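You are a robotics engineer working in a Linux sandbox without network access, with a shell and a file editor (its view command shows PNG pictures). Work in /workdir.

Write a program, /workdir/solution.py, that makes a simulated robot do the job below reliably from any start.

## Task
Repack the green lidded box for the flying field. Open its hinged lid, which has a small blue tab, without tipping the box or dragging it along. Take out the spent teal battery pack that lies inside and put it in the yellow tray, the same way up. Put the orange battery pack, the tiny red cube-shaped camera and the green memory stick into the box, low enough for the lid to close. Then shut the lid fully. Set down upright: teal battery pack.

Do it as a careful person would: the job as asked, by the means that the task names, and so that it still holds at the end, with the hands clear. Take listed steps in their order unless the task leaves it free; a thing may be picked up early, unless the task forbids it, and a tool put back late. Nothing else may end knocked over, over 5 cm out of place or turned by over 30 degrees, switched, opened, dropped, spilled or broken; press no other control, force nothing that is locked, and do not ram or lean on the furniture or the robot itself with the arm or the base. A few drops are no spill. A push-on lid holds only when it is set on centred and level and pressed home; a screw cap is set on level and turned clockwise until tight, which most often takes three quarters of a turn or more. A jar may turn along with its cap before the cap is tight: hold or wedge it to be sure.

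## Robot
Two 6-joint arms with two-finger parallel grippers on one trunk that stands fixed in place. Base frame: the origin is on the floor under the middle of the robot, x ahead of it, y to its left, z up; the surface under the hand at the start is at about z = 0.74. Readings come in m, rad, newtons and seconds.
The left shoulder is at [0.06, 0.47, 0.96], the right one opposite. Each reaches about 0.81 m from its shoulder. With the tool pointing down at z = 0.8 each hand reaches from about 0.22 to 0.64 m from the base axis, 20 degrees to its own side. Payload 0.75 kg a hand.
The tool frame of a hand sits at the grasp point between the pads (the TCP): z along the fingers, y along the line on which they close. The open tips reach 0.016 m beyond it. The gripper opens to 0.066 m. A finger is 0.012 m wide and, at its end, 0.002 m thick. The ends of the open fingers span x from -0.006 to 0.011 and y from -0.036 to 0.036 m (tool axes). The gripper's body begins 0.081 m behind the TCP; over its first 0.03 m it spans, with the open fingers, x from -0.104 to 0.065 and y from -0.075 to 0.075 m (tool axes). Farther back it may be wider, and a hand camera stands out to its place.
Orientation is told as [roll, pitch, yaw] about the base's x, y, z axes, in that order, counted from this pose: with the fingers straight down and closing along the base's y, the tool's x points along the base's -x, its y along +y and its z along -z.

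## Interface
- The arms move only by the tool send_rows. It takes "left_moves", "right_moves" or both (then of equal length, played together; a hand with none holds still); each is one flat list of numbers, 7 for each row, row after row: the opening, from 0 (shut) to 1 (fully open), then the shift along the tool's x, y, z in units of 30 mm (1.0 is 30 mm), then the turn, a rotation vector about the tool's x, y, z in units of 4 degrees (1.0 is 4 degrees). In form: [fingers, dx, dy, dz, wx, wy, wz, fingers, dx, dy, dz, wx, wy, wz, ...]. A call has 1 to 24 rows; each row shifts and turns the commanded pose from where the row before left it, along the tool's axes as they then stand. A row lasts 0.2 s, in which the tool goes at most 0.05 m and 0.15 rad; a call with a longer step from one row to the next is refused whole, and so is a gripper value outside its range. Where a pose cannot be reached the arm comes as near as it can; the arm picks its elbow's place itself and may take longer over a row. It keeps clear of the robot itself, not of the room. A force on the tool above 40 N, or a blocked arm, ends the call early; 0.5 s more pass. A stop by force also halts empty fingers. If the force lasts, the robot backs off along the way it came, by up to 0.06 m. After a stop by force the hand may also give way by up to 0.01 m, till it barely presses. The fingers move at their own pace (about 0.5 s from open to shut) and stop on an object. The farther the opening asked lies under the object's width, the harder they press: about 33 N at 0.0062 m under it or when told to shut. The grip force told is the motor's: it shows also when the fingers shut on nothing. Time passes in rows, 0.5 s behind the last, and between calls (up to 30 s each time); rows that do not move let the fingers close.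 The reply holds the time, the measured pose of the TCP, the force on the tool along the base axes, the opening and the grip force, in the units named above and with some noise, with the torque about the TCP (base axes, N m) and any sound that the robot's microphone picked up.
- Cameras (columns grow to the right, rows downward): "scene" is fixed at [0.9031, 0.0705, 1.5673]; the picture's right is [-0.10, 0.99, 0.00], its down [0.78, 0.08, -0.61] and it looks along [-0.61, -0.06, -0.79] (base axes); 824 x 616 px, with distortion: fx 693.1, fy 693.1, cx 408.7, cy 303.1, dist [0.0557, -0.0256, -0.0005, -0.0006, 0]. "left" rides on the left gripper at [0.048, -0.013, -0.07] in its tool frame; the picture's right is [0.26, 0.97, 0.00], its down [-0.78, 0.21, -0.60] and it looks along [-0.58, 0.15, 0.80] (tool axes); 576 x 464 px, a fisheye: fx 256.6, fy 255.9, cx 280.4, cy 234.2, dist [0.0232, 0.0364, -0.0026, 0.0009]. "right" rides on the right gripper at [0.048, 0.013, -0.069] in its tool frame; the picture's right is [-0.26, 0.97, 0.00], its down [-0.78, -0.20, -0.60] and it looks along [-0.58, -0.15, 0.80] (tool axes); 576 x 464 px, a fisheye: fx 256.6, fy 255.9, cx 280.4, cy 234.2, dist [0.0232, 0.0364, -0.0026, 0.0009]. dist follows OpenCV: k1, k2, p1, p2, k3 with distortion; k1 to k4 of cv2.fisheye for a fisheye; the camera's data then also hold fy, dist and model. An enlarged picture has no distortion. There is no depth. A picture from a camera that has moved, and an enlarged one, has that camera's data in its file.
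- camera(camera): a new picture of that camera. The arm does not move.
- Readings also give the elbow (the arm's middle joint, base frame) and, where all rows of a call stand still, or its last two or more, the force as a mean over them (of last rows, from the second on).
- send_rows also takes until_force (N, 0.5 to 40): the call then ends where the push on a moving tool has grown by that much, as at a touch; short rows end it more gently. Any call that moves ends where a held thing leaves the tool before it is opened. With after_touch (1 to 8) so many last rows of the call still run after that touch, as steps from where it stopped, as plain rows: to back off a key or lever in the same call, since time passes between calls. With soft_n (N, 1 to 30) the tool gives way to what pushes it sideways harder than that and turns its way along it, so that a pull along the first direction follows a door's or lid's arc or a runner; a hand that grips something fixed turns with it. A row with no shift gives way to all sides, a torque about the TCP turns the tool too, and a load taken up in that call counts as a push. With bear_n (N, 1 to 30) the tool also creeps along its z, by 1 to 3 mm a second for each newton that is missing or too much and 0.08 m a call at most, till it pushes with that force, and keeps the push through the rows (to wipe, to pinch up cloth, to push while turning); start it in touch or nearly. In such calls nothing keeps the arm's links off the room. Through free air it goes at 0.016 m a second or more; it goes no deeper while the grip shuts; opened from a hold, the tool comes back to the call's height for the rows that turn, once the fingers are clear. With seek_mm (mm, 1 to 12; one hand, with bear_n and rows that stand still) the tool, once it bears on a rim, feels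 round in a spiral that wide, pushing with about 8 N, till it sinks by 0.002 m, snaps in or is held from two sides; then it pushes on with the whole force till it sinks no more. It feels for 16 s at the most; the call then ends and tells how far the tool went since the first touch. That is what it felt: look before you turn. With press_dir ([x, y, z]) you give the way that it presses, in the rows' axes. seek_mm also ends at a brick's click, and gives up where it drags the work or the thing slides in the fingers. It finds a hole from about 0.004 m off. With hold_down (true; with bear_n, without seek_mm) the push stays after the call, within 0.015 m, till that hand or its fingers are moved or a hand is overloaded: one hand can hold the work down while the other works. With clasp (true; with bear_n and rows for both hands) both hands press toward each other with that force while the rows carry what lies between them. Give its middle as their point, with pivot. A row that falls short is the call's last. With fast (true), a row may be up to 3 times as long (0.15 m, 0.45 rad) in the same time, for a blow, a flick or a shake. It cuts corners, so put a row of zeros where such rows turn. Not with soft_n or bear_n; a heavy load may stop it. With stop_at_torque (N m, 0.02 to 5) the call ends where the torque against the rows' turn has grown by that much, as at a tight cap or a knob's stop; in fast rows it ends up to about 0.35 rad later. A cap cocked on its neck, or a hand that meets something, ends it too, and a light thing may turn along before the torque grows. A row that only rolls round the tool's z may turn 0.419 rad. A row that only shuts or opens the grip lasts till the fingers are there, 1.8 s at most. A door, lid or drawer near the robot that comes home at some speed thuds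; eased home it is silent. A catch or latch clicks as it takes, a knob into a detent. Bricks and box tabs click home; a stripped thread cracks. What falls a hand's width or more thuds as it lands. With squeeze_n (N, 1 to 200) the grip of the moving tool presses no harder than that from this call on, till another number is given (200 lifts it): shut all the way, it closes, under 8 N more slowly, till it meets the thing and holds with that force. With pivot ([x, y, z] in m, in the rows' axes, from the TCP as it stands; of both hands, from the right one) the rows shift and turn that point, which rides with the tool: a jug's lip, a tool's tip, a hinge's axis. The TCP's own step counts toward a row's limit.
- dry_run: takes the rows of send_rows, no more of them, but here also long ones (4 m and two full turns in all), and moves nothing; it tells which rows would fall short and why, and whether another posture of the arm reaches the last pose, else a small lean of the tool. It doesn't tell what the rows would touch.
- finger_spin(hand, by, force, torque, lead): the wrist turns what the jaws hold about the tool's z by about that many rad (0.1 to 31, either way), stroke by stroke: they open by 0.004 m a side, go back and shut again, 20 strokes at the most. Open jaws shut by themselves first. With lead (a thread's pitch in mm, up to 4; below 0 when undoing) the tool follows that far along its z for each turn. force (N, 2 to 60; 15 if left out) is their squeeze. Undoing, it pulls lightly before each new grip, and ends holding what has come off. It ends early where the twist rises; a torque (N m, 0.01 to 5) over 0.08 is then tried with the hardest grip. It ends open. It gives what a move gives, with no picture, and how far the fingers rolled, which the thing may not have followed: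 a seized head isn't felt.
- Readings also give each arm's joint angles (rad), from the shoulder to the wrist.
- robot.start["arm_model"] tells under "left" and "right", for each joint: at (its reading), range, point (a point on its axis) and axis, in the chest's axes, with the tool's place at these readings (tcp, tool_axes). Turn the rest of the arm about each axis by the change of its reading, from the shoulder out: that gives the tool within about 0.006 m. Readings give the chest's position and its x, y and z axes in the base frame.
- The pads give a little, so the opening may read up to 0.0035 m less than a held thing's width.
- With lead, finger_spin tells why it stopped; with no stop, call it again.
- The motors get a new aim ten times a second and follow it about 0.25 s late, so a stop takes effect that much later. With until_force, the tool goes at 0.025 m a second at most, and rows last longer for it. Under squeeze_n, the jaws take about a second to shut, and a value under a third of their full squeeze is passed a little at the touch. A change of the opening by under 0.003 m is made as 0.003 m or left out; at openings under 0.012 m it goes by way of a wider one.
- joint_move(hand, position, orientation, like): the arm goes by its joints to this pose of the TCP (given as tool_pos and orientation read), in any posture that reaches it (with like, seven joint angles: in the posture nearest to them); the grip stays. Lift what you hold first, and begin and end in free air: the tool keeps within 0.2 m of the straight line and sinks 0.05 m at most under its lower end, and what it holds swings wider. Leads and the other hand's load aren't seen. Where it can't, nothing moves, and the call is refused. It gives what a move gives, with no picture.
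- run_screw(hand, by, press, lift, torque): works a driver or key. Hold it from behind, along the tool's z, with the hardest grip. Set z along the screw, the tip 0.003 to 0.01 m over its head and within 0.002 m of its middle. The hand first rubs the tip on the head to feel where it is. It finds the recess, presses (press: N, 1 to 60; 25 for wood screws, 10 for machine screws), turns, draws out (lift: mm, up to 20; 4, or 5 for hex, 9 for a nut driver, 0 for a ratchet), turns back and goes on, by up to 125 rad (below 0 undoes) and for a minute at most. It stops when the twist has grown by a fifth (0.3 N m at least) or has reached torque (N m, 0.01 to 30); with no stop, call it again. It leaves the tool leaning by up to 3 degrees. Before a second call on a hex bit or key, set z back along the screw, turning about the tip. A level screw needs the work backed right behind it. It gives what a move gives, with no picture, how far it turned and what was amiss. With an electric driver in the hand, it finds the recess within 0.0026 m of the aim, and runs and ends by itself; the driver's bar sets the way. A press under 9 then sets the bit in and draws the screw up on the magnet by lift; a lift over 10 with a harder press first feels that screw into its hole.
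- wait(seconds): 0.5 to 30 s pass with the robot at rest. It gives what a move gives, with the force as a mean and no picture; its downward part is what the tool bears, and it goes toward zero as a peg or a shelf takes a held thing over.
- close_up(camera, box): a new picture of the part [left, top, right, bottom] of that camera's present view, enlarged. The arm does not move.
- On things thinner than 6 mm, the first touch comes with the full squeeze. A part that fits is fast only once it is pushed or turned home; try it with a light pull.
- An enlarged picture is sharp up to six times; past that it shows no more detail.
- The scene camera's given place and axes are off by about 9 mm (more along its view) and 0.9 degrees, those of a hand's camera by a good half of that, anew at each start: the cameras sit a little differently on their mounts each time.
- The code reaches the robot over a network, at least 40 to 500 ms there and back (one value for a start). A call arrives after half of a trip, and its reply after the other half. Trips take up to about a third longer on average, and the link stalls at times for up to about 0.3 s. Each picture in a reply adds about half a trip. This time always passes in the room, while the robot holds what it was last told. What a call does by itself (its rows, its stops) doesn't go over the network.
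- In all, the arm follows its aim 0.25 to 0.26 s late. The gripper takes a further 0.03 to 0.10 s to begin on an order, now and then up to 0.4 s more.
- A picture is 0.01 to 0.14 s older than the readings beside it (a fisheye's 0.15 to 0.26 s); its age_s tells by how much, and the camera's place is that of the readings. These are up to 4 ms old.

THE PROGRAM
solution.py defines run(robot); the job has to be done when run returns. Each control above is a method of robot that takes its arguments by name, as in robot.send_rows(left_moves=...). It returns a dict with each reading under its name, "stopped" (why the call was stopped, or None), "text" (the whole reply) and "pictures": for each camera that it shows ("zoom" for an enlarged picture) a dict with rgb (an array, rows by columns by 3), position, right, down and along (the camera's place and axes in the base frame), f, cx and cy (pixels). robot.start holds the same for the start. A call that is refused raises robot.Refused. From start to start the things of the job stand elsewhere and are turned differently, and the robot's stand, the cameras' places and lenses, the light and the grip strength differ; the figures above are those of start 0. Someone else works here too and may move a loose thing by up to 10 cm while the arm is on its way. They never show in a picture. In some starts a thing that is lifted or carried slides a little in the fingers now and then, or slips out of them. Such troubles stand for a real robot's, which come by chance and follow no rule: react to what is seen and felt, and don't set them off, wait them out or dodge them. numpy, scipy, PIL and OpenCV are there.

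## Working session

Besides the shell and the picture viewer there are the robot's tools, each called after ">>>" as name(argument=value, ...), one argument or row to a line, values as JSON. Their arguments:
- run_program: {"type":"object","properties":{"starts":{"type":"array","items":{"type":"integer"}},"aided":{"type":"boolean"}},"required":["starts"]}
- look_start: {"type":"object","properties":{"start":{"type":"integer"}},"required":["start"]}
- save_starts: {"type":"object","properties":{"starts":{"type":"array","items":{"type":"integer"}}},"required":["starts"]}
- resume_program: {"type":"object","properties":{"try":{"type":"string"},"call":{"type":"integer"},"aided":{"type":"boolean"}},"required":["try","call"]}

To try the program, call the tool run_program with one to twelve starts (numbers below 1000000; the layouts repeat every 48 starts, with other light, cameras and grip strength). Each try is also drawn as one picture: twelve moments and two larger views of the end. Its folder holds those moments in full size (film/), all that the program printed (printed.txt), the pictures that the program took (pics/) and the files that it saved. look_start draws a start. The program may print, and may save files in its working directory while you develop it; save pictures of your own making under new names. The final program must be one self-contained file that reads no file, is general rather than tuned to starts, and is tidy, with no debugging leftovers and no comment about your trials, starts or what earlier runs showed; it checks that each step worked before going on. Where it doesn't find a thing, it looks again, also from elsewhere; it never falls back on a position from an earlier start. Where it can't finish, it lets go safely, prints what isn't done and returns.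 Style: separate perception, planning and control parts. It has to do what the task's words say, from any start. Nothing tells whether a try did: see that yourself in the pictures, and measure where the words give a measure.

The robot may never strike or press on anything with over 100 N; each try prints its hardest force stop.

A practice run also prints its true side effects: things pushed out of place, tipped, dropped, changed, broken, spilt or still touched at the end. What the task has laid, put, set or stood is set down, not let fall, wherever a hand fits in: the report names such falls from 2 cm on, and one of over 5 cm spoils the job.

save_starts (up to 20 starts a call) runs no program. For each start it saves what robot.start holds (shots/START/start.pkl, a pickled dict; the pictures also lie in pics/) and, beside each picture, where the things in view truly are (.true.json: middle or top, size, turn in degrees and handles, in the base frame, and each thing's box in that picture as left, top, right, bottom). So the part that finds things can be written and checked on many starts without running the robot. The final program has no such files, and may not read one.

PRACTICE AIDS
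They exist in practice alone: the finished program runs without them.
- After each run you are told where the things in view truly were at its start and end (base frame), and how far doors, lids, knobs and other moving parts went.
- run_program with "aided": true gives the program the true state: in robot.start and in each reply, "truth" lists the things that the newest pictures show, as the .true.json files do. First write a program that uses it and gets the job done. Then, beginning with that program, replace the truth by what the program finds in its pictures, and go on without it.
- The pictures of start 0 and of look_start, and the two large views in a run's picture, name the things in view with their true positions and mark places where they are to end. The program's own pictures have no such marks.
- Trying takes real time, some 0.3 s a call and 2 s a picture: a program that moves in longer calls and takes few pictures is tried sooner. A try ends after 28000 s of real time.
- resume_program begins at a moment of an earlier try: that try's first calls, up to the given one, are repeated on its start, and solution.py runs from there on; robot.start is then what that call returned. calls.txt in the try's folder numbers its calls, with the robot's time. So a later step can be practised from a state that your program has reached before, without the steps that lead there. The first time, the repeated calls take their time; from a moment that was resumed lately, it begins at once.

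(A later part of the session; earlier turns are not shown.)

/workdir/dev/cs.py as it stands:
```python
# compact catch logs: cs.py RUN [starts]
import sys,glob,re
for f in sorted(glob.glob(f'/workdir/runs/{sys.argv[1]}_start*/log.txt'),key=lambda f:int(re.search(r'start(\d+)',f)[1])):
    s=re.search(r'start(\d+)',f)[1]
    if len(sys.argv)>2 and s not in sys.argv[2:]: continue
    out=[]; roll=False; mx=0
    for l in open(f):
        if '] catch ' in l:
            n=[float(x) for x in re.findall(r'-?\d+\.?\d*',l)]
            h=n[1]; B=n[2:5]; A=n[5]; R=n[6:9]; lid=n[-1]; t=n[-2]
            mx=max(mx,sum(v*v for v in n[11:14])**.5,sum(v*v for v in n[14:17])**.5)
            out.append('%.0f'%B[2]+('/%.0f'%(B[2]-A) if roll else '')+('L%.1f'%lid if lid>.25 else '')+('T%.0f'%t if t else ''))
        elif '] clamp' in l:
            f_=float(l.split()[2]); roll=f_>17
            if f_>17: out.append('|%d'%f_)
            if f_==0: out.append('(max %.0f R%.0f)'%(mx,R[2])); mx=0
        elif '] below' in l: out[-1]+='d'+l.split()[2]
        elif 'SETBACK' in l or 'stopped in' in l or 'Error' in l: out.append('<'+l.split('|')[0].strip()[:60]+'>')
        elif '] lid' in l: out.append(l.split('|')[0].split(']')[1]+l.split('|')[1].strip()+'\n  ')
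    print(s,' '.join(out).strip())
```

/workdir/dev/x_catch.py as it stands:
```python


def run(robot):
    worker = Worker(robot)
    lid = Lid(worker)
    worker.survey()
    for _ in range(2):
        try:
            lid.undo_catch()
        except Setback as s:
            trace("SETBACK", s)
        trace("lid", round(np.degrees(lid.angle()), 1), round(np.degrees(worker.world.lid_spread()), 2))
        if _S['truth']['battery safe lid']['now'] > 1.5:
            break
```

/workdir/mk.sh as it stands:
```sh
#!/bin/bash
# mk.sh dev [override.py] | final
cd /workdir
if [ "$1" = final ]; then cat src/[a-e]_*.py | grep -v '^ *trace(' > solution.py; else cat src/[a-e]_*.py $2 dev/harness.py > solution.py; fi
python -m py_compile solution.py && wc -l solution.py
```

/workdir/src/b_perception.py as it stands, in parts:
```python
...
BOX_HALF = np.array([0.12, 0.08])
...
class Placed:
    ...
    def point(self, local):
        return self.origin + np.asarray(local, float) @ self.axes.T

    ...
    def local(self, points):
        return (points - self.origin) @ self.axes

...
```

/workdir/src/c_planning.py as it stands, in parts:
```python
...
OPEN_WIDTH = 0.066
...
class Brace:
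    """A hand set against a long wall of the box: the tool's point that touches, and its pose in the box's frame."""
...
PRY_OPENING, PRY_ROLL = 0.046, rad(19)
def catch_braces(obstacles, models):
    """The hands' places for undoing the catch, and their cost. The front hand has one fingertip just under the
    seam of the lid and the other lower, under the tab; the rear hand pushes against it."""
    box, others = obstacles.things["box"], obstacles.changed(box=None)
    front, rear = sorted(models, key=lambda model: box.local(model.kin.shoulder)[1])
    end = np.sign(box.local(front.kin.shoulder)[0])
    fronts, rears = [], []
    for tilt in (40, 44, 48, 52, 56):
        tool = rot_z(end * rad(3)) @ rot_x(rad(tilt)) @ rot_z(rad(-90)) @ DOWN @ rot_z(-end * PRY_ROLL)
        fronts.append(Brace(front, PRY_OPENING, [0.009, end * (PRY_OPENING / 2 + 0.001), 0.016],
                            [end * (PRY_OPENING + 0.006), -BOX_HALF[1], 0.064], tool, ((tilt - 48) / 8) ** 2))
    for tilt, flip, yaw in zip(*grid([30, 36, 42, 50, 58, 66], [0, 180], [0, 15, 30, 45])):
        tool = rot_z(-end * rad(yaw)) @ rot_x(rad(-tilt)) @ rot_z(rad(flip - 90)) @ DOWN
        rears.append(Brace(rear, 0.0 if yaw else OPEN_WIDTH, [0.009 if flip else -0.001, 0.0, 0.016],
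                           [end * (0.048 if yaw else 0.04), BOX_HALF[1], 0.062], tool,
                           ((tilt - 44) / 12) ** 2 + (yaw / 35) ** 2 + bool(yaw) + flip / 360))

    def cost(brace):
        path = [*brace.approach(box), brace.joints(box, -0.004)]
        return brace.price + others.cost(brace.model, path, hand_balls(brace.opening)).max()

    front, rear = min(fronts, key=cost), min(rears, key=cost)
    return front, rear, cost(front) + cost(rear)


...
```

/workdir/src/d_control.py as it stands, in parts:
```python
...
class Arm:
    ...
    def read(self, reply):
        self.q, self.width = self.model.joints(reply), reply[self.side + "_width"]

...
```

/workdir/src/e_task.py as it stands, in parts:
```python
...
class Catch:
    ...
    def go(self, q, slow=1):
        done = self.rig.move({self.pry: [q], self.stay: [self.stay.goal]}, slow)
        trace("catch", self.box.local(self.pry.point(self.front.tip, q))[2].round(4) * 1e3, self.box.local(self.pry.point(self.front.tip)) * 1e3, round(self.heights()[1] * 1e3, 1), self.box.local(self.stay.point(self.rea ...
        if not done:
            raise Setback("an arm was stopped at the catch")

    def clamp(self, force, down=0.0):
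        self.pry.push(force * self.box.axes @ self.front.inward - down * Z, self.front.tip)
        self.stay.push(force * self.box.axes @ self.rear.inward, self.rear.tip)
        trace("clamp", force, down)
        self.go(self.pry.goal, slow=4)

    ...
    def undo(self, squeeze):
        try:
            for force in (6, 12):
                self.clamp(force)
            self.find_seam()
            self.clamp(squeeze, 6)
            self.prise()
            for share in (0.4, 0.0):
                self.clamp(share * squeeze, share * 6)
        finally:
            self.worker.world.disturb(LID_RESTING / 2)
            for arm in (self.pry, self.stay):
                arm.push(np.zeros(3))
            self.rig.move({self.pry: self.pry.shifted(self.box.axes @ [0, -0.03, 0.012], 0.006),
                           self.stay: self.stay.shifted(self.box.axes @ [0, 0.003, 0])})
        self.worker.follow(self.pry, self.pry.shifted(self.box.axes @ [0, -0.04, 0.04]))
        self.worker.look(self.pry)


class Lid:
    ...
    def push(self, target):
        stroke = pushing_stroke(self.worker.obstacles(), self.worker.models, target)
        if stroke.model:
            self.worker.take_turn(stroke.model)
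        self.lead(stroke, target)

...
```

```bash
cd /workdir && cat src/b_perception.py
```

```text
# ----------------------------------------------------------------------------
# Perception
# ----------------------------------------------------------------------------

TABLE_Z = 0.74
BOX_HALF = np.array([0.12, 0.08])
BOX_HEIGHT, BOX_FLOOR, TRAY_FLOOR = 0.07, 0.004, 0.002
HINGE = np.array([0.0, 0.081, 0.071])
TAB = np.array([0.0, -0.086, 0.073])
LID_EDGE = 0.0068
LID_RESTING, LID_KNOWN = rad(2.6), rad(2)


class Part:
    """A convex piece of a thing. One with a `facing` is a face that shows only from that side."""

    def __init__(self, corners, hinged=False, facing=None):
        self.corners, self.hinged, self.facing = corners, hinged, facing
        self.low, self.high = corners.min(0), corners.max(0)

    def outline(self, eye):
        """The corners on the outline as seen from `eye`, in turn, or None."""
        toward = np.clip(eye, self.low, self.high) - eye
        if not toward.any() or (self.facing is not None and unit(toward) @ self.facing > -0.05):
            return None
        flat = (self.corners - eye) @ frame(toward, np.roll(toward, 1) + [0.3, -0.2, 0.1])
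        order = cv2.convexHull((flat[:, :2] / flat[:, 2:]).astype(np.float32), returnPoints=False)
        return self.corners[order[:, 0]] if len(order) > 2 else None


class Shape:
    """The coloured part of a thing, with its origin under its middle; `size` is that of the whole thing."""

    def __init__(self, colour, size, parts, symmetry=np.pi, mark=None, capped=False, slack=0.0008):
        self.colour, self.size, self.parts = colour, np.array(size), parts
        self.symmetry, self.mark, self.capped, self.slack = symmetry, mark, capped, slack
        self.convex = not any(part.hinged for part in parts)


def pack_shape(colour, height):
    x, y = 0.0315, 0.017
    faces = [Part(block([-x, -y, height], [x, y, height]), facing=Z)]
    faces += [Part(block([-x, s * y, 0.001], [x, s * y, height]), facing=s * Y) for s in (-1, 1)]
    return Shape(colour, (0.074, 0.035, height), faces, capped=True)


def finger_parts(width, whole=False):
    """The ends of both fingers, or the whole fingers, in the tool frame."""
    sections = [(0.016, -0.0011, 0.0089, -0.0009, 0.0004), (-0.024, -0.0147, 0.0177, 0.0024, 0.0161)]
    sections += [(-0.062, -0.03, 0.024, 0.002, 0.03)] * whole
    corners = np.vstack([block([x0, y0 + width / 2, z], [x1, y1 + width / 2, z]) for z, x0, x1, y0, y1 in sections])
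    return [Part(corners * [1, s, 1]) for s in (-1, 1)]


def in_hand(parts):
    return Placed(Shape("dark", (0, 0, 0), parts), np.zeros(4), 0.0)


SHAPES = {
    "box": Shape("green", (0.24, 0.16, 0.074), [
        Part(np.vstack([rounded(0.1186, 0.0786, 0.0104, 0.0), rounded(0.12, 0.08, 0.0104, BOX_HEIGHT)])),
        Part(block([-0.12, -0.161, 0.0], [0.12, 0.0, 0.0025]), hinged=True)],
        mark=("teal", block(TAB - [0.008, 0.001, 0], TAB + [0.008, 0.001, 0.002])), slack=0.0002),
    "tray": Shape("yellow", (0.12, 0.10, 0.02), [
        Part(np.vstack([rounded(0.058, 0.048, 0.008, 0.0), rounded(0.06, 0.05, 0.008, 0.02)]))]),
    "orange pack": pack_shape("orange", 0.038),
    "teal pack": pack_shape("teal", 0.044),
    "stick": Shape("green", (0.061, 0.017, 0.008), [
        Part(np.vstack([rounded(0.0185, 0.0085, 0.002, z) for z in (0.001, 0.007)]))]),
    "camera": Shape("red", (0.041, 0.019, 0.019), [
        Part(np.vstack([rounded(0.0095, 0.0095, 0.002, z) for z in (0.001, 0.018)]))],
        symmetry=np.pi / 2, mark=("dark", block([0.014, -0.003, 0.01], [0.017, 0.003, 0.014]))),
}


class Placed:
    """A shape at a pose: x, y, yaw and the angle of the lid, if it has one."""

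    def __init__(self, shape, pose, floor=TABLE_Z):
        self.shape, self.pose, self.floor = shape, np.array(pose, float), floor
        self.origin, self.axes = np.array([pose[0], pose[1], floor]), rot_z(pose[2])
        self.hinge, self.lid_axes = self.origin + self.axes @ HINGE, self.axes @ rot_x(-pose[3])

    def point(self, local):
        return self.origin + np.asarray(local, float) @ self.axes.T

    def lid_point(self, local):
        """Where the point that has these box coordinates when the lid is shut is now."""
        return self.hinge + (np.asarray(local, float) - HINGE) @ self.lid_axes.T

    def local(self, points):
        return (points - self.origin) @ self.axes

    def covers(self, point):
        return bool(np.all(abs(self.local(point)[:2]) < self.shape.size[:2] / 2))

    def outlines(self, eye):
        for part in self.shape.parts:
            origin, axes = (self.hinge, self.lid_axes) if part.hinged else (self.origin, self.axes)
            corners = part.outline((eye - origin) @ axes)
            if corners is not None:
                yield origin + corners @ axes.T, part.hinged

    def outline_points(self, eye, spacing):
        return np.vstack([np.linspace(a, b, int(np.linalg.norm(b - a) / spacing) + 1, endpoint=False)
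                          for corners, _ in self.outlines(eye) for a, b in zip(corners, np.roll(corners, -1, 0))])

    def misses(self, eye, rays):
        """For each ray: its angle outside the outline, how far off the outline is there, and the angle's
        derivatives by a shift and a turn of the camera and by the pose."""
        miss, hinged = np.full(len(rays), 1.0), np.zeros(len(rays))
        normal, start, edge = np.tile(np.eye(3)[:, None], (1, len(rays), 1))
        for corners, on_lid in self.outlines(eye):
            starts, edges = corners - eye, np.roll(corners, -1, 0) - corners
            normals = unit(np.cross(edges, starts))
            angles = rays @ normals.T
            nearer = angles.max(1) < miss
            k = angles.argmax(1)[nearer]
            miss[nearer], hinged[nearer] = angles.max(1)[nearer], on_lid
            normal[nearer], start[nearer], edge[nearer] = normals[k], starts[k], edges[k]
        across = np.cross(rays, edge)
        depth = (np.cross(start, edge) * across).sum(1) / ((across ** 2).sum(1) + 1e-15)
        depth = np.clip(depth, *np.sort([np.linalg.norm(p, axis=1) for p in (start, start + edge)], 0) * [[0.4], [1]])
        spot, pull = eye + rays * depth[:, None], normal / depth[:, None]
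        by_yaw = np.cross(pull, spot - self.origin)[:, 2]
        by_lid = np.cross(spot - self.hinge, pull) @ self.axes[:, 0] * hinged
        return miss, depth, np.column_stack([pull, np.cross(rays, normal), -pull[:, :2], by_yaw, by_lid])


class Picture:
    """A white-balanced picture with its colour masks and its camera's place and lens."""

    HUES = {"red": (-22, 8, 0.36), "orange": (8, 30, 0.36), "yellow": (36, 66, 0.4),
            "green": (92, 162, 0.24), "teal": (172, 215, 0.2)}

    def __init__(self, data):
        u, _, vt = np.linalg.svd(np.column_stack([data["right"], data["down"], data["along"]]))
        self.eye, self.axes = np.array(data["position"], float), u @ vt
        self.focal, self.centre = np.array([data["f"], data["fy"]]), np.array([data["cx"], data["cy"]])
        self.matrix = np.array([[data["f"], 0, data["cx"]], [0, data["fy"], data["cy"]], [0, 0, 1]])
        self.dist, self.fisheye = np.array(data["dist"], float), data["model"] == "fisheye"
        rgb = cv2.GaussianBlur(data["rgb"].astype(np.float32), (0, 0), 0.8)
        top = rgb.max(2)
        grey = top - rgb.min(2) < 0.25 * top
        self.rgb = rgb / np.median(rgb[grey & (top >= np.percentile(top[grey], 80))], 0)
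        hue, saturation, self.value = cv2.split(cv2.cvtColor(self.rgb, cv2.COLOR_RGB2HSV))
        chroma = saturation * self.value
        self.masks = {name: ((hue - low) % 360 < high - low) & (chroma > np.clip(least * self.value, 0.05, least / 2))
                      for name, (low, high, least) in self.HUES.items()}
        self.masks["dark"] = (chroma < 0.06) & (self.value < 0.33)
        pale = (saturation < 0.24) & (chroma < 0.1) & (self.value > 0.33)
        _, labels, stats, _ = cv2.connectedComponentsWithStats(pale.astype(np.uint8))
        self.masks["table"] = pale & (stats[labels, cv2.CC_STAT_AREA] > 2500)
        rows, columns = np.indices(top.shape)
        self.usable = np.pad(np.ones(np.subtract(top.shape, 12), bool), 6)
        if self.fisheye:
            self.usable &= np.hypot(columns - self.centre[0], rows - self.centre[1]) < 1.06 * self.focal[0]

    def in_frame(self, origin, axes):
        """The same picture with its camera's place given in another frame."""
        other = copy.copy(self)
        other.eye, other.axes = (self.eye - origin) @ axes, axes.T @ self.axes
        return other

    def fisheye_radius(self, angle):
        return angle * np.polyval([*self.dist[::-1], 1.0], angle ** 2)

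    def rays(self, pixels):
        pixels = np.asarray(pixels, float).reshape(-1, 2)
        if not self.fisheye:
            flat = cv2.undistortPoints(pixels[:, None], self.matrix, self.dist)[:, 0]
            return unit(np.c_[flat, np.ones(len(flat))]) @ self.axes.T
        flat, table = (pixels - self.centre) / self.focal, np.linspace(0, 1.5, 150)
        angle = np.interp(np.linalg.norm(flat, axis=1), self.fisheye_radius(table), table)
        return np.c_[unit(flat) * np.sin(angle)[:, None], np.cos(angle)] @ self.axes.T

    def pixels(self, points):
        local = (np.reshape(points, (-1, 3)) - self.eye) @ self.axes
        angle = np.arctan2(np.hypot(local[:, 0], local[:, 1]), local[:, 2])
        if self.fisheye:
            return unit(local[:, :2]) * self.fisheye_radius(np.minimum(angle, 1.8))[:, None] * self.focal + self.centre
        radius = np.tan(np.minimum(angle, 0.9))
        radius *= np.polyval([*self.dist[[4, 1, 0]], 1.0], radius ** 2)
        return unit(local[:, :2]) * radius[:, None] * self.focal + self.centre

    def on_level(self, pixels, z):
        rays = self.rays(pixels)
        return self.eye + rays * ((z - self.eye[2]) / np.minimum(rays[:, 2:], -1e-3))

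    def sample(self, image, pixels):
        """The image's values at these pixels; zero outside the picture."""
        column, row = np.moveaxis(np.clip(np.rint(pixels).astype(int), 0, np.array(image.shape[::-1]) - 1), -1, 0)
        return image[row, column] * self.usable[row, column]

    def gaps(self, rim, points):
        """How many pixels each of an array of points lies from the nearest pixel of a rim."""
        blank = np.ones(self.value.shape, np.uint8)
        blank[tuple(np.rint(rim).astype(int).T[::-1])] = 0
        distance = cv2.distanceTransform(blank, cv2.DIST_L2, 3)
        return self.sample(distance, self.pixels(points)).reshape(points.shape[:-1])

    def shows(self, mask, points):
        """The share of these points that fall on the mask."""
        return self.sample(self.masks[mask], self.pixels(points)).mean()

    def silhouette(self, placed, grown=0):
        image = np.zeros(self.value.shape, np.uint8)
        for corners, _ in placed.outlines(self.eye):
            rim = np.linspace(corners, np.roll(corners, -1, 0), 8, endpoint=False, axis=1)
            cv2.fillPoly(image, [np.rint(self.pixels(rim) * 8).astype(np.int32)], 1, shift=3)
        return cv2.dilate(image, disc(grown)) > 0

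    def patches(self, mask, shape):
        """The patches of a mask that are on the table and about large enough to be this shape, with their middles."""
        gap = 2 + int(shape.capped * 0.005 * self.focal[0] / max(self.eye[2] - TABLE_Z, 0.1))
        closed = cv2.morphologyEx((mask & self.usable).astype(np.uint8), cv2.MORPH_CLOSE, disc(gap))
        _, labels, stats, middles = cv2.connectedComponentsWithStats(closed)
        chosen = []
        for label in 1 + np.argsort(-stats[1:, cv2.CC_STAT_AREA])[:6]:
            spot = self.on_level(middles[label], TABLE_Z + shape.size[2])[0]
            area = stats[label, cv2.CC_STAT_AREA] * (np.linalg.norm(spot - self.eye) / self.focal[0]) ** 2
            if 0.04 < area / shape.size[:2].prod() < 5 and Clutter.spans(spot):
                chosen.append(label)
        if chosen and not shape.convex:
            return [(np.isin(labels, chosen), np.average(middles[chosen], 0, stats[chosen, cv2.CC_STAT_AREA]))]
        return [(labels == label, middles[label]) for label in chosen]

    def rim(self, mask, backdrop, convex=False, most=500):
        """Points on the mask's border, to a part of a pixel, where one of the backdrops lies beyond it."""
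        contours = cv2.findContours(mask.astype(np.uint8), cv2.RETR_EXTERNAL, cv2.CHAIN_APPROX_NONE)[0]
        points = np.vstack(contours)[:, 0]
        points = points[::len(points) // most + 1]
        if convex:
            depth = cv2.distanceTransform(hull(mask).astype(np.uint8), cv2.DIST_L2, 3)
            points = points[depth[points[:, 1], points[:, 0]] < 2.1 + 0.06 * depth.max()]
        slopes = np.gradient(cv2.GaussianBlur(mask.astype(np.float32), (0, 0), 2.0))
        outward = -unit(np.column_stack([slope[points[:, 1], points[:, 0]] for slope in slopes[::-1]]))
        steps = np.arange(-2.5, 3.1, 0.5)
        across = (points[:, None] + outward[:, None] * steps[:, None]).astype(np.float32)
        profile = cv2.remap(self.rgb, across[..., 0], across[..., 1], cv2.INTER_LINEAR)
        inner, change = profile[:, :1], profile[:, -1:] - profile[:, :1]
        passed = np.clip(((profile - inner) * change).sum(2) / ((change ** 2).sum(2) + 1e-9), 0, 1)
        border = points + outward * (steps[-1] + 0.25 - 0.5 * passed.sum(1))[:, None]
        beyond = np.any([self.masks[name] for name in backdrop], 0)
        return border[self.sample(beyond, across[:, -1]) & self.sample(beyond, points + 4.5 * outward)]


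def disc(radius):
    return cv2.getStructuringElement(cv2.MORPH_ELLIPSE, (2 * radius + 1,) * 2)


def hull(mask):
    image = np.zeros(mask.shape, np.uint8)
    return cv2.fillConvexPoly(image, cv2.convexHull(cv2.findNonZero(mask.astype(np.uint8))), 1) > 0


class Fit:
    """A shape's pose and the camera's error (shift, turn), fitted together to the rays along the shape's outline."""

    def __init__(self, placed, eye, rays, pixel, camera_spread, pose_spread, first_shift=np.zeros(3)):
        prior = np.zeros((10, 10))
        prior[:6, :6], prior[6:, 6:] = np.linalg.inv(camera_spread), np.diag(np.power(pose_spread, -2.0))
        start, change = placed.pose, np.r_[first_shift, np.zeros(7)]
        for reach in (30, 20, 12, 8, 5, 3, 2, 2, 1.5, 1.5, 1.5):
            miss, depth, slopes = placed.misses(eye + change[:3], rays @ turn(change[3:6]).T)
            noise = np.hypot(0.6 * pixel, 0.0004 / depth)
            weight = min(0.25, 24 / len(rays)) / noise ** 2 / (1 + (miss / (reach * noise)) ** 2) ** 2
            information = slopes.T @ (weight[:, None] * slopes) + prior
            change -= np.linalg.solve(information, slopes.T @ (weight * miss) + prior @ change)
            placed = Placed(placed.shape, start + change[6:], placed.floor)
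        self.placed, self.camera, self.spread = placed, change[:6], np.linalg.inv(information)
        self.agreement = np.mean(abs(miss) < 2.5 * noise)
        self.strain = change[:6] @ prior[:6, :6] @ change[:6]
< truncated lines 276-384 >
...1], cv2.INTER_LINEAR), 1)
        dark = profile <= (profile.min() + np.median(profile[-24:])) / 2
        return z[dark, 0].max() - LID_EDGE

    def find_fingers(self, view, width):
        """The fingertips in the picture show how the camera sits on the hand."""
        picture, slot = view.picture.in_frame(*view.model.pose(view.q)), self.slots[view.model]
        rim = picture.rim(picture.value < 0.42, ["table", "green", "yellow"], most=20000)
        fingers = in_hand(finger_parts(width))
        mount = np.eye(len(self.mean))[slot][ArmModel.CAMERA]
        spread = mount @ self.spread @ mount.T
        outline = fingers.outline_points(picture.eye, 0.001)
        outline = outline[outline[:, 2] > -0.004]
        across, along = np.arange(-8, 9) * 0.0015, np.arange(-6, 7) * 0.003
        shifts = np.column_stack(grid(across, across, along)) @ picture.axes.T
        strains = np.einsum("ij,jk,ik->i", shifts, np.linalg.inv(spread[:3, :3]), shifts)
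        gaps = picture.gaps(rim, outline - shifts[:, None])
        shift = shifts[np.argmin(np.minimum(gaps, 6).mean(1) + 0.02 * strains)]
        rays = picture.rays(rim)
        rays = rays[(rays @ unit(outline - picture.eye - shift).T).max(1) > np.cos(0.025)]
        if len(rays) > 60:
            fit = Fit(fingers, picture.eye, rays, 1 / picture.focal[0], spread, [1e-4, 1e-4, 1e-3, 1e-3], shift)
            seen = (outline - picture.eye - fit.camera[:3]) @ turn(fit.camera[3:]) + picture.eye
            fit.filled = np.mean(picture.gaps(rim, seen) < 2.5)
            if fit.agreement > 0.8 and fit.filled > 0.85 and fit.strain < 30:
                self.absorb(fit, mount, spread)
                self.fingers_seen.add(view.model)
                view.update()

    def find(self, name, view, free):
        """Look for a thing among the patches of its colour, and take in the best sighting."""
        shape, picture = SHAPES[name], view.picture
        sightings = []
        for patch, middle in picture.patches(picture.masks[shape.colour] & free, shape):
            spot, floor, holder = self.floor_under(picture, middle, shape.size[2])
            if name in ("box", "tray"):
                floor, holder = TABLE_Z, []
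            rim = picture.rim(patch, ["table"] + ["dark"] * shape.capped + holder, shape.convex)
            if len(rim) < 12 or shape.colour in holder:
                continue
            for guess, pose_spread in self.guesses(name, spot, floor, picture):
                fit = Fit(guess, picture.eye, picture.rays(rim), 1 / picture.focal[0], view.spread, pose_spread)
                view.judge(fit, hull(patch) if shape.convex else patch, free | bool(holder))
                if fit.score > 0 and (fit.marked or pose_spread[3] < LID_KNOWN):
                    sightings.append(fit)
                    if fit.score > 0.85:
                        break
        sightings.sort(key=lambda fit: -fit.score - 0.15 * (fit.marked and name == "box"))
        return (any(self.take_in(name, fit, view) for fit in sightings[:4] if fit.score > sightings[0].score - 0.35) or
                any(self.take_in(name, fit, view, anew=True) for fit in sightings if self.convinces(name, fit)))

    def convinces(self, name, fit):
        """Whether a sighting can stand by itself. To overrule what is known, it has to show most of the thing."""
        if name in self and (fit.whole < 0.7 or np.linalg.norm(fit.placed.origin - self[name].origin) > 0.16):
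            return False
        return fit.score > 0.7 and fit.filled > 0.55

    def turn_by_mark(self, name, picture):
        """Of the poses that give the same outline, take the one in which the thing's mark lies right."""
        shape, placed = SHAPES[name], self[name]
        if shape.mark and placed.pose[3] < 0.2:
            colour, points = shape.mark
            turns = np.arange(0, 2 * np.pi, shape.symmetry)
            shares = [picture.shows(colour, placed.point(points @ rot_z(angle).T)) for angle in turns]
            if max(shares) > sorted(shares)[-2] + 0.3:
                self.mean[self.slots[name]][2] += turns[np.argmax(shares)]

    def guesses(self, name, spot, floor, picture):
        """Poses to start a fit from: the last known one, then turned ones at the spot where the colour shows."""
        shape, yaw, lids = SHAPES[name], 0.0, [(0.0, 1e-3)]
        if name in self:
            x, y, yaw, lid = self[name].pose
            lids = [(lid, self.lid_spread(name))]
            if name == "box":
                lids += [(angle, 0.06) for angle in self.tab_angles(picture) if abs(angle - lid) > 0.1]
            if np.hypot(x - spot[0], y - spot[1]) < 0.06 + shape.size[0] / 2:
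                for angle, spread in lids:
                    yield Placed(shape, [x, y, yaw, angle], floor), [0.03, 0.03, 0.3, spread]
        for turned in np.arange(0, shape.symmetry, np.pi / 4):
            yield Placed(shape, [*spot[:2], yaw + turned, lids[0][0]], floor), [0.03, 0.03, 0.5, lids[0][1]]

    def lid_spread(self, name="box"):
        return np.sqrt(np.diag(self.spread)[self.slots[name]][3])

    def tab_angles(self, picture):
        """The angles of the lid at which the picture shows something like its tab."""
        box, angles = self["box"], rad(np.arange(0, 121))
        arc = box.hinge + rot_x(-angles) @ (TAB - HINGE) @ box.axes.T - picture.eye
        _, _, stats, middles = cv2.connectedComponentsWithStats((picture.masks["teal"] & picture.usable).astype(np.uint8))
        for area, middle in zip(stats[1:, cv2.CC_STAT_AREA], middles[1:]):
            misses = np.linalg.norm(np.cross(arc, picture.rays(middle)[0]), axis=1)
            size = area * (np.linalg.norm(arc[misses.argmin()]) / picture.focal[0]) ** 2
            if misses.min() < 0.018 and 3e-5 < size < 6e-4:
                yield angles[misses.argmin()]

    def absorb(self, fit, slopes, spread):
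        """Hand what a fit found out about the camera on to all that the camera's place depends on."""
        gain = self.spread @ slopes.T @ np.linalg.inv(spread)
        self.mean += gain @ fit.camera
        self.spread -= gain @ (spread - fit.spread[:6, :6]) @ gain.T
        return gain

    def take_in(self, name, fit, view, anew=False):
        """Merge a sighting with what was known of the thing, if they agree. With `anew` it counts in any case:
        then the thing has been moved, or was not known."""
        new, old = self.slots["sighting"], self.slots[name]
        if not anew and name not in self:
            return False
        before = self.mean.copy(), self.spread.copy()
        gain = self.absorb(fit, view.slopes, view.spread)
        view.update(fit.camera)
        self.mean[new], self.spread[:, new] = fit.placed.pose, gain @ fit.spread[:6, 6:]
        self.spread[new] = self.spread[:, new].T
        self.spread[new, new] = fit.spread[6:, 6:]
        accepted = anew or self.merge(new, old, SHAPES[name])
        if accepted:
            self.mean[old], self.spread[old] = self.mean[new], self.spread[new]
            self.spread[:, old] = self.spread[:, new]
            self.floors[name] = fit.placed.floor
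        else:
            self.mean[:], self.spread = before
        view.update()
        return accepted

    def merge(self, new, old, shape):
        """Tell the filter that two poses are one, unless they lie too far apart for that."""
        slopes = np.eye(len(self.mean))[new][:3] - np.eye(len(self.mean))[old][:3]
        gap = slopes @ self.mean
        gap[2] = wrap(gap[2], shape.symmetry)
        self.mean[new][2] = self.mean[old][2] + gap[2]
        slack = shape.slack * np.array([1, 1, 2 / shape.size[0]])
        gap_spread = slopes @ self.spread @ slopes.T + np.diag(slack ** 2)
        if gap @ np.linalg.solve(gap_spread, gap) > 20:
            return False
        gain = self.spread @ slopes.T @ np.linalg.inv(gap_spread)
        self.mean -= gain @ gap
        self.spread -= gain @ gap_spread @ gain.T
        return True


class View:
    """Keeps a picture's camera where the filter believes it to be, and tells how sure that is."""

    def __init__(self, world, picture, model, q):
        self.world, self.picture, self.model, self.q = world, picture, model, q
        self.told = picture.eye, picture.axes
        world.reset(world.SHAKE, 0.0, world.SHAKE_SPREAD * (1.0 if model else 0.2))
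        self.update()

    def place(self):
        """The camera's position and axes by the filter's present mean."""
        (eye, axes), mean = self.told, self.world.mean
        if self.model:
            (told, told_tool), (position, tool) = self.model.kin.pose(self.q), self.model.pose(self.q)
            mount = self.model.errors[ArmModel.CAMERA]
            eye = position + tool @ ((eye - told) @ told_tool + mount[:3])
            axes = tool @ turn(mount[3:]) @ told_tool.T @ axes
        error = mean[World.SHAKE] + (0.0 if self.model else mean[World.SCENE])
        return eye + error[:3], turn(error[3:]) @ axes

    def update(self, fitted=None):
        """Follow a change of the mean. What it lacks of a fitted correction is put down to this picture alone."""
        world, picture = self.world, self.picture
        if fitted is not None:
            eye, axes = self.place()
            world.mean[World.SHAKE] += np.r_[picture.eye + fitted[:3] - eye,
                                             turn_vector(turn(fitted[3:]) @ picture.axes @ axes.T)]
        picture.eye, picture.axes = self.place()
        self.slopes = np.zeros((6, len(world.mean)))
        self.slopes[:, World.SHAKE] = np.eye(6)
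        for index in range(len(world.mean))[world.slots[self.model] if self.model else World.SCENE]:
            world.mean[index] += 1e-5
            eye, axes = self.place()
            world.mean[index] -= 1e-5
            self.slopes[:, index] = np.r_[eye - picture.eye, turn_vector(axes @ picture.axes.T)] / 1e-5
        self.spread = self.slopes @ world.spread @ self.slopes.T

    def judge(self, fit, patch, free):
        """Tell of a fit how well it explains a patch of colour (score, 0 to 1), how much of it the patch fills,
        how much of it lies in the free part of the picture, and whether the thing's mark shows where it should."""
        picture, placed = copy.copy(self.picture), fit.placed
        picture.eye, picture.axes = picture.eye + fit.camera[:3], turn(fit.camera[3:]) @ picture.axes
        inside, grown = picture.silhouette(placed) & picture.usable, picture.silhouette(placed, 2)
        core = cv2.erode(inside.astype(np.uint8), disc(2)) > 0
        spilt = (patch & ~grown).sum() / patch.sum()
        bare = (core & picture.masks["table"] & ~patch).sum() / max(core.sum(), 1)
        fit.filled = (inside & (cv2.dilate(patch.astype(np.uint8), disc(1)) > 0)).sum() / max(inside.sum(), 1)
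        fit.score = fit.agreement * (1 - spilt) * (1 - 0.5 * bare) * min(1.0, 0.6 + 0.6 * fit.filled)
        if fit.agreement < 0.6 or spilt > 0.25 or fit.filled < 0.25 or bare > 0.3 or fit.strain > 30:
            fit.score = 0.0
        corners = np.vstack([corners for corners, _ in placed.outlines(picture.eye)])
        fit.whole = picture.sample(free, picture.pixels(corners)).mean()
        if placed.shape.mark:
            colour, points = placed.shape.mark
            fit.marked = picture.shows(colour, placed.lid_point(points)) > 0.3


def envelope(placed):
    """A thing with a margin round it that takes in its marks and caps."""
    half = placed.shape.size / 2 + [0.004, 0.004, 0]
    parts = [Part(block(-half * [1, 1, 0], half * [1, 1, 2]))]
    parts += [Part(block(part.low - [0.004, 0.014, 0.004], part.high + 0.005), hinged=True)
              for part in placed.shape.parts if part.hinged]
    return Placed(Shape(placed.shape.colour, placed.shape.size, parts), placed.pose, placed.floor)


class Clutter:
    """Map of how high anything that is no part of the job may stand on the table, and of where the table is bare."""

    LOW, HIGH, CELL = np.array([0.1, -0.55]), np.array([0.85, 0.55]), 0.005
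    LEVELS = np.arange(0.0, 0.121, 0.01)
    BERTH = -5 * np.maximum(np.hypot(*np.mgrid[-9:10, -9:10]) * CELL - 0.02, 0)

    def __init__(self):
        lines = [np.arange(low + self.CELL / 2, high, self.CELL) for low, high in zip(self.LOW, self.HIGH)]
        self.feet = np.stack(np.meshgrid(*lines, [TABLE_Z], indexing="ij"), -1)[:, :, 0]
        self.bounds = []
        self.heights = np.zeros(self.feet.shape[:2])
        self.bare, self.shaded = np.zeros((2, *self.heights.shape), bool)

    @classmethod
    def spans(cls, spot):
        return bool(np.all((spot[:2] > cls.LOW) & (spot[:2] < cls.HIGH)))

    def height_at(self, points):
        cells = np.clip((points[..., :2] - self.LOW) / self.CELL, 0, np.array(self.heights.shape) - 1).astype(int)
        return self.heights[cells[..., 0], cells[..., 1]]

    def add(self, picture, known):
        """Whatever stands on a cell shows, from its foot to its top, within the sharp edges of the picture."""
        _, labels, stats, _ = cv2.connectedComponentsWithStats((picture.value < 0.37).astype(np.uint8))
        blind = (labels > 0) & (stats[labels, cv2.CC_STAT_AREA] > 6000)
        blind = (cv2.dilate((blind | ~picture.usable).astype(np.uint8), disc(5)) > 0)
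        for placed in known:
            blind |= picture.silhouette(envelope(placed), 5)
        smooth = cv2.GaussianBlur(picture.value, (0, 0), 1.0)
        edges = (np.hypot(*np.gradient(smooth)) > 0.022 * (smooth + 0.3)) & ~blind
        edges = cv2.morphologyEx(edges.astype(np.uint8), cv2.MORPH_CLOSE, disc(2))
        stuff = np.zeros(edges.shape, np.uint8)
        for contour in cv2.findContours(edges, cv2.RETR_EXTERNAL, cv2.CHAIN_APPROX_SIMPLE)[0]:
            if cv2.contourArea(contour) > 25:
                cv2.fillConvexPoly(stuff, cv2.convexHull(contour), 1)
        pixels = picture.pixels(self.feet).reshape(*self.heights.shape, 2)
        shown, covered = picture.sample(~blind, pixels), picture.sample(stuff > 0, pixels)
        self.bare |= shown & ~covered & picture.sample(picture.masks["table"], pixels)
        columns = self.feet[shown & covered][:, None] + self.LEVELS[:, None] * Z
        hidden = ~picture.sample(~blind & (stuff == 0), picture.pixels(columns)).reshape(-1, len(self.LEVELS))
        bound = np.where(shown, 0.0, np.inf)
        bound[shown & covered] = np.cumprod(hidden, 1).sum(1) * self.LEVELS[1]
        self.bounds.append(bound)
        for placed in known:
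            reach = placed.shape.size[:2] / 2 + 0.5 * placed.shape.size[2]
            self.shaded |= np.all(abs(placed.local(self.feet)[..., :2]) < reach, -1)
        ranked = np.sort(self.bounds, 0)
        heights = np.take_along_axis(ranked, np.isfinite(ranked).sum(0)[None] // 2, 0)[0]
        heights = np.where(np.isfinite(heights) & ~self.shaded, heights, 0.0)
        tall = ndimage.minimum_filter(heights * (heights > 0.05), 2)
        self.heights = np.maximum(ndimage.maximum_filter(heights, 3), ndimage.grey_dilation(tall, structure=self.BERTH))
```

```bash
cd /workdir && grep "catch\|clamp" runs/036_start2/log.txt | awk '/clamp 25/{f=1} /clamp 10/{f=0} f' | cut -c1-200; echo; grep "catch\|clamp" runs/036_start39/log.txt | awk '/clamp 25/{f=1} /clamp 10/{f=0} f' | cut -c1-200; grep -n "right_torque" runs/036_start2/texts.txt | head -3; sed -n 1,20p runs/036_start2/texts.txt | cut -c1-200
```

```text
[53] clamp 25.0 6 | box [-1. -1.  0.] y0 t0 lid 0.1
[54] catch 70.7 [-52.4 -81.8  70.6] 57.2 [-39.4  82.1  63.5] A [ -8.1 -94.3] | F [  7. -20.   2.] [-1. 24. -1.] box [-1. -1.  0.] y0 t0 lid 0.1
[56] catch 70.7 [-52.9 -82.   70.6] 59.8 [-39.6  81.9  63.6] A [ -7.2 -92.4] | F [  5. -22.   3.] [-1. 24. -1.] box [-1. -1.  0.] y-1 t0 lid 0.1
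[57] catch 70.7 [-53.1 -82.   70.6] 61.7 [-39.5  81.7  63.8] A [ -6.8 -90.9] | F [  5. -21.   4.] [-0. 24.  1.] box [-1. -1.  0.] y-1 t0 lid 0.1
[58] catch 70.7 [-52.9 -82.1  70.6] 63.2 [-39.5  81.8  63.9] A [ -6.2 -90. ] | F [  6. -22.   3.] [-1. 25.  0.] box [-1. -1.  0.] y-1 t0 lid 0.0
[59] catch 70.6 [-53.2 -82.2  70.5] 64.2 [-39.3  81.7  64. ] A [ -6.1 -89.1] | F [  1. -24.   4.] [-1. 24. -0.] box [-1. -1.  0.] y-1 t0 lid 0.0
[60] catch 70.6 [-53.3 -82.2  70.7] 65.7 [-39.4  82.1  63.9] A [ -5.9 -88.3] | F [  4. -22.   5.] [-0. 24. -1.] box [-1. -1.  0.] y-1 t0 lid 0.1
[61] catch 70.6 [-53.7 -82.4  70.6] 65.9 [-39.3  82.1  63.9] A [ -6.2 -88.1] | F [  0. -21.   4.] [ 3. 24. -0.] box [-2. -1.  0.] y0 t0 lid 0.1
[62] catch 70.6 [-53.1 -82.3  71. ] 67.3 [-39.1  82.3  63.9] A [ -5.5 -87.5] | F [  6. -21.   3.] [ 3. 24. -0.] box [-2.  0.  1.] y0 t0 lid 0.3
[63] catch 70.6 [-53.  -83.2  70.3] 68.2 [-39.   82.2  64.2] A [ -5.2 -87.3] | F [ -0. -24.   5.] [ 1. 24.  1.] box [-2.  0.  0.] y1 t0 lid 0.9
[64] catch 70.6 [-52.1 -83.6  69.9] 69.7 [-38.9  81.9  64.4] A [ -4.2 -86.5] | F [  8. -22.   2.] [ 0. 23. -0.] box [-2. -1.  2.] y1 t2 lid 0.0
[65] catch 70.6 [-52.2 -84.3  69.3] 70.3 [-38.9  82.   64.4] A [ -4.3 -86.2] | F [ -2. -25.   4.] [ 0. 23. -0.] box [-2. -1.  3.] y1 t2 lid 0.0
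[108] clamp 25.0 6 | box [-3. -3.  0.] y1 t0 lid 0.1
[109] catch 70.4 [-56.3 -82.9  70.2] 56.1 [-39.6  81.2  64.2] A [-12.1 -95.2] | F [ 13. -17.   1.] [-6. 27.  1.] box [-4. -3.  0.] y1 t0 lid 0.1
[111] catch 70.4 [-56.7 -82.9  70.5] 58.9 [-39.5  80.9  64.6] A [-11.3 -93.3] | F [  8. -21.   2.] [-5. 26.  1.] box [-4. -3.  0.] y1 t0 lid 0.1
[112] catch 70.3 [-57.2 -83.   70.5] 60.5 [-39.4  80.8  64.8] A [-11.1 -92.2] | F [ 12. -19.   3.] [-5. 27. -1.] box [-4. -3.  0.] y1 t0 lid 0.1
[113] catch 70.3 [-57.5 -83.1  70.3] 61.9 [-39.4  80.7  64.9] A [-10.9 -91.1] | F [ 10. -18.   3.] [-4. 26. -0.] box [-4. -4.  0.] y1 t0 lid 0.0
[114] catch 70.3 [-58.  -83.3  70.2] 63.3 [-39.2  80.6  65. ] A [-11.  -90.1] | F [  4. -24.   3.] [-5. 27.  0.] box [-4. -4.  0.] y1 t0 lid 0.0
[115] catch 70.3 [-58.8 -83.3  70.1] 64.4 [-39.1  80.6  65.1] A [-11.5 -89. ] | F [  3. -21.   3.] [-3. 26.  1.] box [-4. -4.  0.] y1 t0 lid 0.0
[116] catch 70.3 [-58.6 -83.2  70.2] 65.0 [-39.   80.6  65.3] A [-11.2 -88.7] | F [  5. -22.   4.] [-3. 26.  0.] box [-4. -3.  0.] y1 t0 lid 0.1
[117] catch 70.3 [-57.8 -83.8  70.7] 66.6 [-38.8  80.6  65.4] A [-10.2 -88.5] | F [  5. -23.   4.] [-3. 26.  1.] box [-4. -3.  0.] y2 t0 lid 0.5
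[118] catch 70.3 [-57.7 -84.4  70. ] 67.1 [-38.7  80.8  65.5] A [ -9.9 -88.3] | F [  2. -24.   2.] [-4. 25.  1.] box [-4. -3.  0.] y2 t0 lid 0.8
[119] catch 70.3 [-56.7 -84.8  69.6] 68.7 [-38.4  80.6  65.8] A [ -8.8 -87.6] | F [  1. -23.   4.] [ 2. 24.  0.] box [-4. -4.  2.] y3 t2 lid 0.0
[120] catch 70.2 [-56.1 -85.5  69.5] 70.1 [-37.8  80.5  65.8] A [ -8.1 -87.4] | F [  7. -21.   2.] [ 3. 23.  0.] box [-4. -4.  3.] y3 t2 lid 0.0

[50] clamp 25.0 6 | box [1. 0. 0.] y0 t0 lid 0.1
[51] catch 72.5 [-49.3 -82.3  72.2] 58.5 [-38.1  81.4  63.4] A [ -5.1 -95.2] | F [ -6. -28.   3.] [-5. 26.  0.] box [1. 0. 0.] y0 t0 lid 0.1
[53] catch 72.5 [-49.2 -82.4  71.9] 60.9 [-37.9  81.3  63.7] A [ -3.8 -93.5] | F [  1. -24.   5.] [-4. 26. -1.] box [1. 0. 0.] y0 t0 lid 0.1
[54] catch 72.4 [-49.4 -82.4  72. ] 62.1 [-37.6  81.3  63.9] A [ -3.5 -92.5] | F [ -3. -26.   3.] [-3. 25. -1.] box [1. 0. 0.] y0 t0 lid 0.1
[55] catch 72.4 [-49.2 -82.3  71.8] 64.0 [-37.5  81.1  64.1] A [ -2.6 -91. ] | F [  7. -21.   3.] [-3. 26. -1.] box [1. 0. 0.] y0 t0 lid 0.1
[56] catch 72.4 [-48.4 -82.4  72. ] 65.8 [-37.3  81.1  64.2] A [ -1.4 -90.2] | F [  5. -20.   4.] [-4. 26. -2.] box [1. 0. 0.] y0 t0 lid 0.0
[57] catch 72.4 [-48.  -82.4  71.8] 66.9 [-37.3  81.1  64.3] A [ -0.8 -89.4] | F [ 12. -17.   2.] [-3. 25. -0.] box [1. 0. 0.] y0 t0 lid 0.0
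[58] catch 72.4 [-48.2 -82.5  71.8] 67.5 [-37.1  81.1  64.4] A [ -0.8 -89. ] | F [  4. -20.   3.] [-1. 26. -1.] box [1. 0. 0.] y0 t0 lid 0.1
[59] catch 72.4 [-47.8 -82.5  71.9] 68.1 [-37.1  81.2  64.3] A [ -0.4 -88.8] | F [  7. -18.   3.] [-2. 24.  0.] box [1. 0. 0.] y0 t0 lid 0.1
[60] catch 72.3 [-47.8 -82.6  72. ] 68.8 [-36.8  81.3  64.4] A [ -0.2 -88.4] | F [ -2. -26.   3.] [-1. 25.  0.] box [1. 0. 0.] y0 t0 lid 0.3
[61] catch 72.3 [-47.2 -83.5  71.6] 70.4 [-36.6  81.1  64.7] A [  0.6 -88. ] | F [ -4. -26.   2.] [-1. 24. -0.] box [0. 1. 0.] y1 t0 lid 0.9
[62] catch 72.3 [-47.7 -83.8  70.9] 72.6 [-36.6  80.6  65.1] A [  0.2 -86.2] | F [ -6. -27.   1.] [-1. 23.  0.] box [1. 0. 0.] y1 t0 lid 6.0
13:right_torque: [-0.01, 0.12, 0.01]
32:right_torque: [0.04, -0.07, 0.02]
51:right_torque: [-0.1, 0.37, -0.04]
[1] joint_move t: 1.5
left_tool_pos: [0.2626, 0.1237, 1.0826]
left_orientation: [0.012, 0.007, -0.002]
left_wrist_force: [0.1, 0.2, 3.6]
left_torque: [0.0, 0.0, 0.01]
left_width: 0.0659
left_grip_force: 0.1
left_joint angles: [1.042, 0.157, 0.0, 1.295, 0.0, 1.703, 1.038]
left_elbow: [0.114, 0.3791, 1.2471]
right_tool_pos: [0.2606, -0.1267, 1.0848]
right_orientation: [-0.009, 0.005, 0.002]
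right_wrist_force: [-0.7, 0.1, 0.3]
right_torque: [-0.01, 0.12, 0.01]
right_width: 0.0659
right_grip_force: 0.2
right_joint angles: [1.04, 0.143, 0.0, 1.307, 0.002, 1.702, 1.038]
right_elbow: [0.1112, -0.382, 1.2479]
chest position: [0.0001, 0.0001, 0.9598]
chest axes: [[1.0, 0.0, 0.0], [0.0, 1.0, 0.0], [0.0, 0.0, 1.0]]
[2] joint_move t: 2.3
```

```bash
cd /workdir && sed -n 274,388p src/b_perception.py
```

```text
        self.agreement = np.mean(abs(miss) < 2.5 * noise)
        self.strain = change[:6] @ prior[:6, :6] @ change[:6]
        self.score, self.filled, self.whole, self.marked = 0.0, 0.0, 0.0, False


class World:
    """Kalman filter over the poses of the things and the errors of the cameras and arms."""

    SCENE, SHAKE = slice(0, 6), slice(6, 12)
    SCENE_SPREAD = np.r_[[0.008] * 3, [0.012] * 3]
    SHAKE_SPREAD = np.r_[[0.0007] * 3, [0.0025] * 3]

    def __init__(self, models):
        spreads = [self.SCENE_SPREAD, self.SHAKE_SPREAD] + [model.SPREAD for model in models]
        spreads += [np.ones(4)] * (len(SHAPES) + 1)
        ends = np.cumsum([len(spread) for spread in spreads])
        slots = [slice(begin, end) for begin, end in zip(ends[1:], ends[2:])]
        self.slots = dict(zip([*models, *SHAPES, "sighting"], slots))
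        self.mean, self.spread = np.zeros(ends[-1]), np.diag(np.concatenate(spreads) ** 2)
        for model in models:
            model.errors = self.mean[self.slots[model]]
        self.floors, self.fingers_seen = {}, set()
        self.clutter = Clutter()

    def __contains__(self, name):
        return name in self.floors

    def __getitem__(self, name):
        return Placed(SHAPES[name], self.mean[self.slots[name]], self.floors[name])

    def forget(self, name):
        self.floors.pop(name, None)

    def reset(self, slot, mean, spread):
        self.spread[slot], self.spread[:, slot] = 0.0, 0.0
        self.mean[slot], self.spread[slot, slot] = mean, np.diag(np.square(spread))

    def expect(self, name, pose, floor):
        """The robot has just put a thing about here."""
        self.floors[name] = floor
        self.reset(self.slots[name], pose, [0.005, 0.005, 0.1, 1e-3])

    def disturb(self, lid):
        """The robot has touched the box, and should have left its lid at about this angle."""
        slot = self.slots["box"]
        self.spread[slot, slot] += np.diag(np.square([0.004, 0.004, 0.03, 0.0]))
        self.set_lid(lid, 0.2)

    def set_lid(self, angle, spread):
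        end = self.slots["box"].stop
        self.reset(slice(end - 1, end), angle, [spread])

    def floor_under(self, picture, pixel, height):
        """Where a thing of this height that shows at this pixel stands, and what it stands in."""
        spot = picture.on_level(pixel, TABLE_Z + 0.8 * height)[0]
        if "box" in self and self["box"].pose[3] > 0.5 and self["box"].covers(spot):
            return spot, TABLE_Z + BOX_FLOOR, ["green"]
        if "tray" in self and self["tray"].covers(spot):
            return spot, TABLE_Z + TRAY_FLOOR, ["yellow"]
        return spot, TABLE_Z, []

    def observe(self, data, model=None, q=None, width=None, held=None):
        """Learn from a picture of the scene camera, or of the camera on this arm. Returns the Picture;
        its `found` names the things that it showed. `held` is the grasp of a thing in a hand."""
        picture = Picture(data)
        view = View(self, picture, model, q)
        if model:
            load = [Part(held.corners)] if held and held.model is model else []
            if not load:
                self.find_fingers(view, width)
            hand = in_hand(finger_parts(width, whole=True) + load)
            picture.usable &= ~picture.in_frame(*model.pose(q)).silhouette(hand, 4)
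        taken = np.zeros(picture.value.shape, bool)
        picture.found = []
        for name in SHAPES:
            if not (held and held.name == name) and self.find(name, view, ~taken):
                picture.found.append(name)
                self.turn_by_mark(name, picture)
            if name == "box" and name in picture.found:
                self.judge_seam(picture)
            if name == "box" and name in self:
                tab = Shape("teal", (0, 0, 0), [Part(block(TAB - HINGE - 0.018, TAB - HINGE + 0.018), hinged=True)])
                taken = picture.masks["green"] & picture.silhouette(self[name], 3)
                taken |= picture.masks["teal"] & picture.silhouette(Placed(tab, self[name].pose))
        if not held:
            self.clutter.add(picture, [self[name] for name in self.floors])
        return picture

    def judge_seam(self, picture):
        """From close in front, a lid that is off its catch shows a dark gap, and a shut one does not."""
        box = self["box"]
        eye = box.local(picture.eye)
        if box.pose[3] > rad(7) or eye[1] > -0.14 or np.linalg.norm(eye) > 0.35:
            return
        x, z = np.meshgrid(np.r_[-0.1:-0.03:0.002, 0.03:0.1:0.002], np.arange(0.05, 0.09, 0.0005))
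        wall = box.point(np.stack([x, np.full_like(x, -BOX_HALF[1]), z], -1))
        values = picture.sample(picture.value, picture.pixels(wall)).reshape(x.shape)
        values = values[:, np.all(values > 0, 0)]
        if values.shape[1] > 20:
            gap = 0.0005 * np.median((values < 0.7 * np.median(values[:16], 0)).sum(0))
            self.set_lid(LID_RESTING * (gap > 0.004), 0.002)
            picture.found.append("seam")

    def below_seam(self, data, model, q, tip):
        """How far below the seam this point of the tool touches the front wall, by the lid's lighter top."""
        picture = View(self, Picture(data), model, q).picture
        position, tool = model.pose(q)
        x, z = np.meshgrid(np.arange(-0.006, 0.0061, 0.001), np.arange(-0.004, 0.03, 0.00025))
        wall = position + tool @ tip + np.stack([x, 0 * x, z], -1) @ self["box"].axes.T
        pixels = picture.pixels(wall).reshape(*x.shape, 2).astype(np.float32)
        profile = np.median(cv2.remap(picture.value, pixels[..., 0], pixels[..., 1], cv2.INTER_LINEAR), 1)
        dark = profile <= (profile.min() + np.median(profile[-24:])) / 2
        return z[dark, 0].max() - LID_EDGE

    def find_fingers(self, view, width):
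```

```bash
cd /workdir && python - <<'E'
import re
p='src/c_planning.py'; s=open(p).read()
s=s.replace('''        rears.append(Brace(rear, 0.0 if yaw else OPEN_WIDTH, [0.009 if flip else -0.001, 0.0, 0.016],
                           [end * (0.048 if yaw else 0.04), BOX_HALF[1], 0.062], tool,
                           ((tilt - 44) / 12) ** 2 + (yaw / 35) ** 2 + bool(yaw) + flip / 360))''','''        rears.append(Brace(rear, 0.0, [0.009 if flip else -0.001, 0.0, 0.016], [end * 0.052, BOX_HALF[1], 0.062], tool,
                           ((tilt - 44) / 12) ** 2 + (yaw / 30) ** 2 + flip / 360))''')
open(p,'w').write(s)
p='src/e_task.py'; s=open(p).read()
s=s.replace('''self.stay.push(force * self.box.axes @ self.rear.inward, self.rear.tip)''','''self.stay.push(force * self.box.axes @ self.rear.inward - down / 2 * Z, self.rear.tip)''')
s=s.replace("self.clamp(squeeze, 6)","self.clamp(squeeze, 10)").replace("share * 6)","share * 10)")
s=s.replace('''self.box.local(self.pry.point(self.front.tip * [1, -1, 1]))[:2] * 1e3)''','''self.box.local(self.pry.point(self.front.tip * [1, -1, 1]))[:2] * 1e3, "roll", round((self.pry.aim - self.pry.q)[5] * 30 / PRY_OPENING * self.front.end))''')
open(p,'w').write(s)
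p='dev/cs.py'; s=open(p).read()
s=s.replace("h=n[1]; B=n[2:5]; A=n[5]; R=n[6:9]; lid=n[-1]; t=n[-2]","h=n[1]; B=n[2:5]; A=n[5]; R=n[6:9]; lid=n[-1]; t=n[-2]; rf=n.pop(11); yaw=n[-3]")
s=s.replace("+('T%.0f'%t if t else ''))","+('T%.0f'%t if t else '')+('f%.0f'%rf if roll else '')+('y%.0f'%yaw if roll and yaw else ''))")
open(p,'w').write(s)
E
./mk.sh dev dev/x_catch.py
```

```text
2033 solution.py
```

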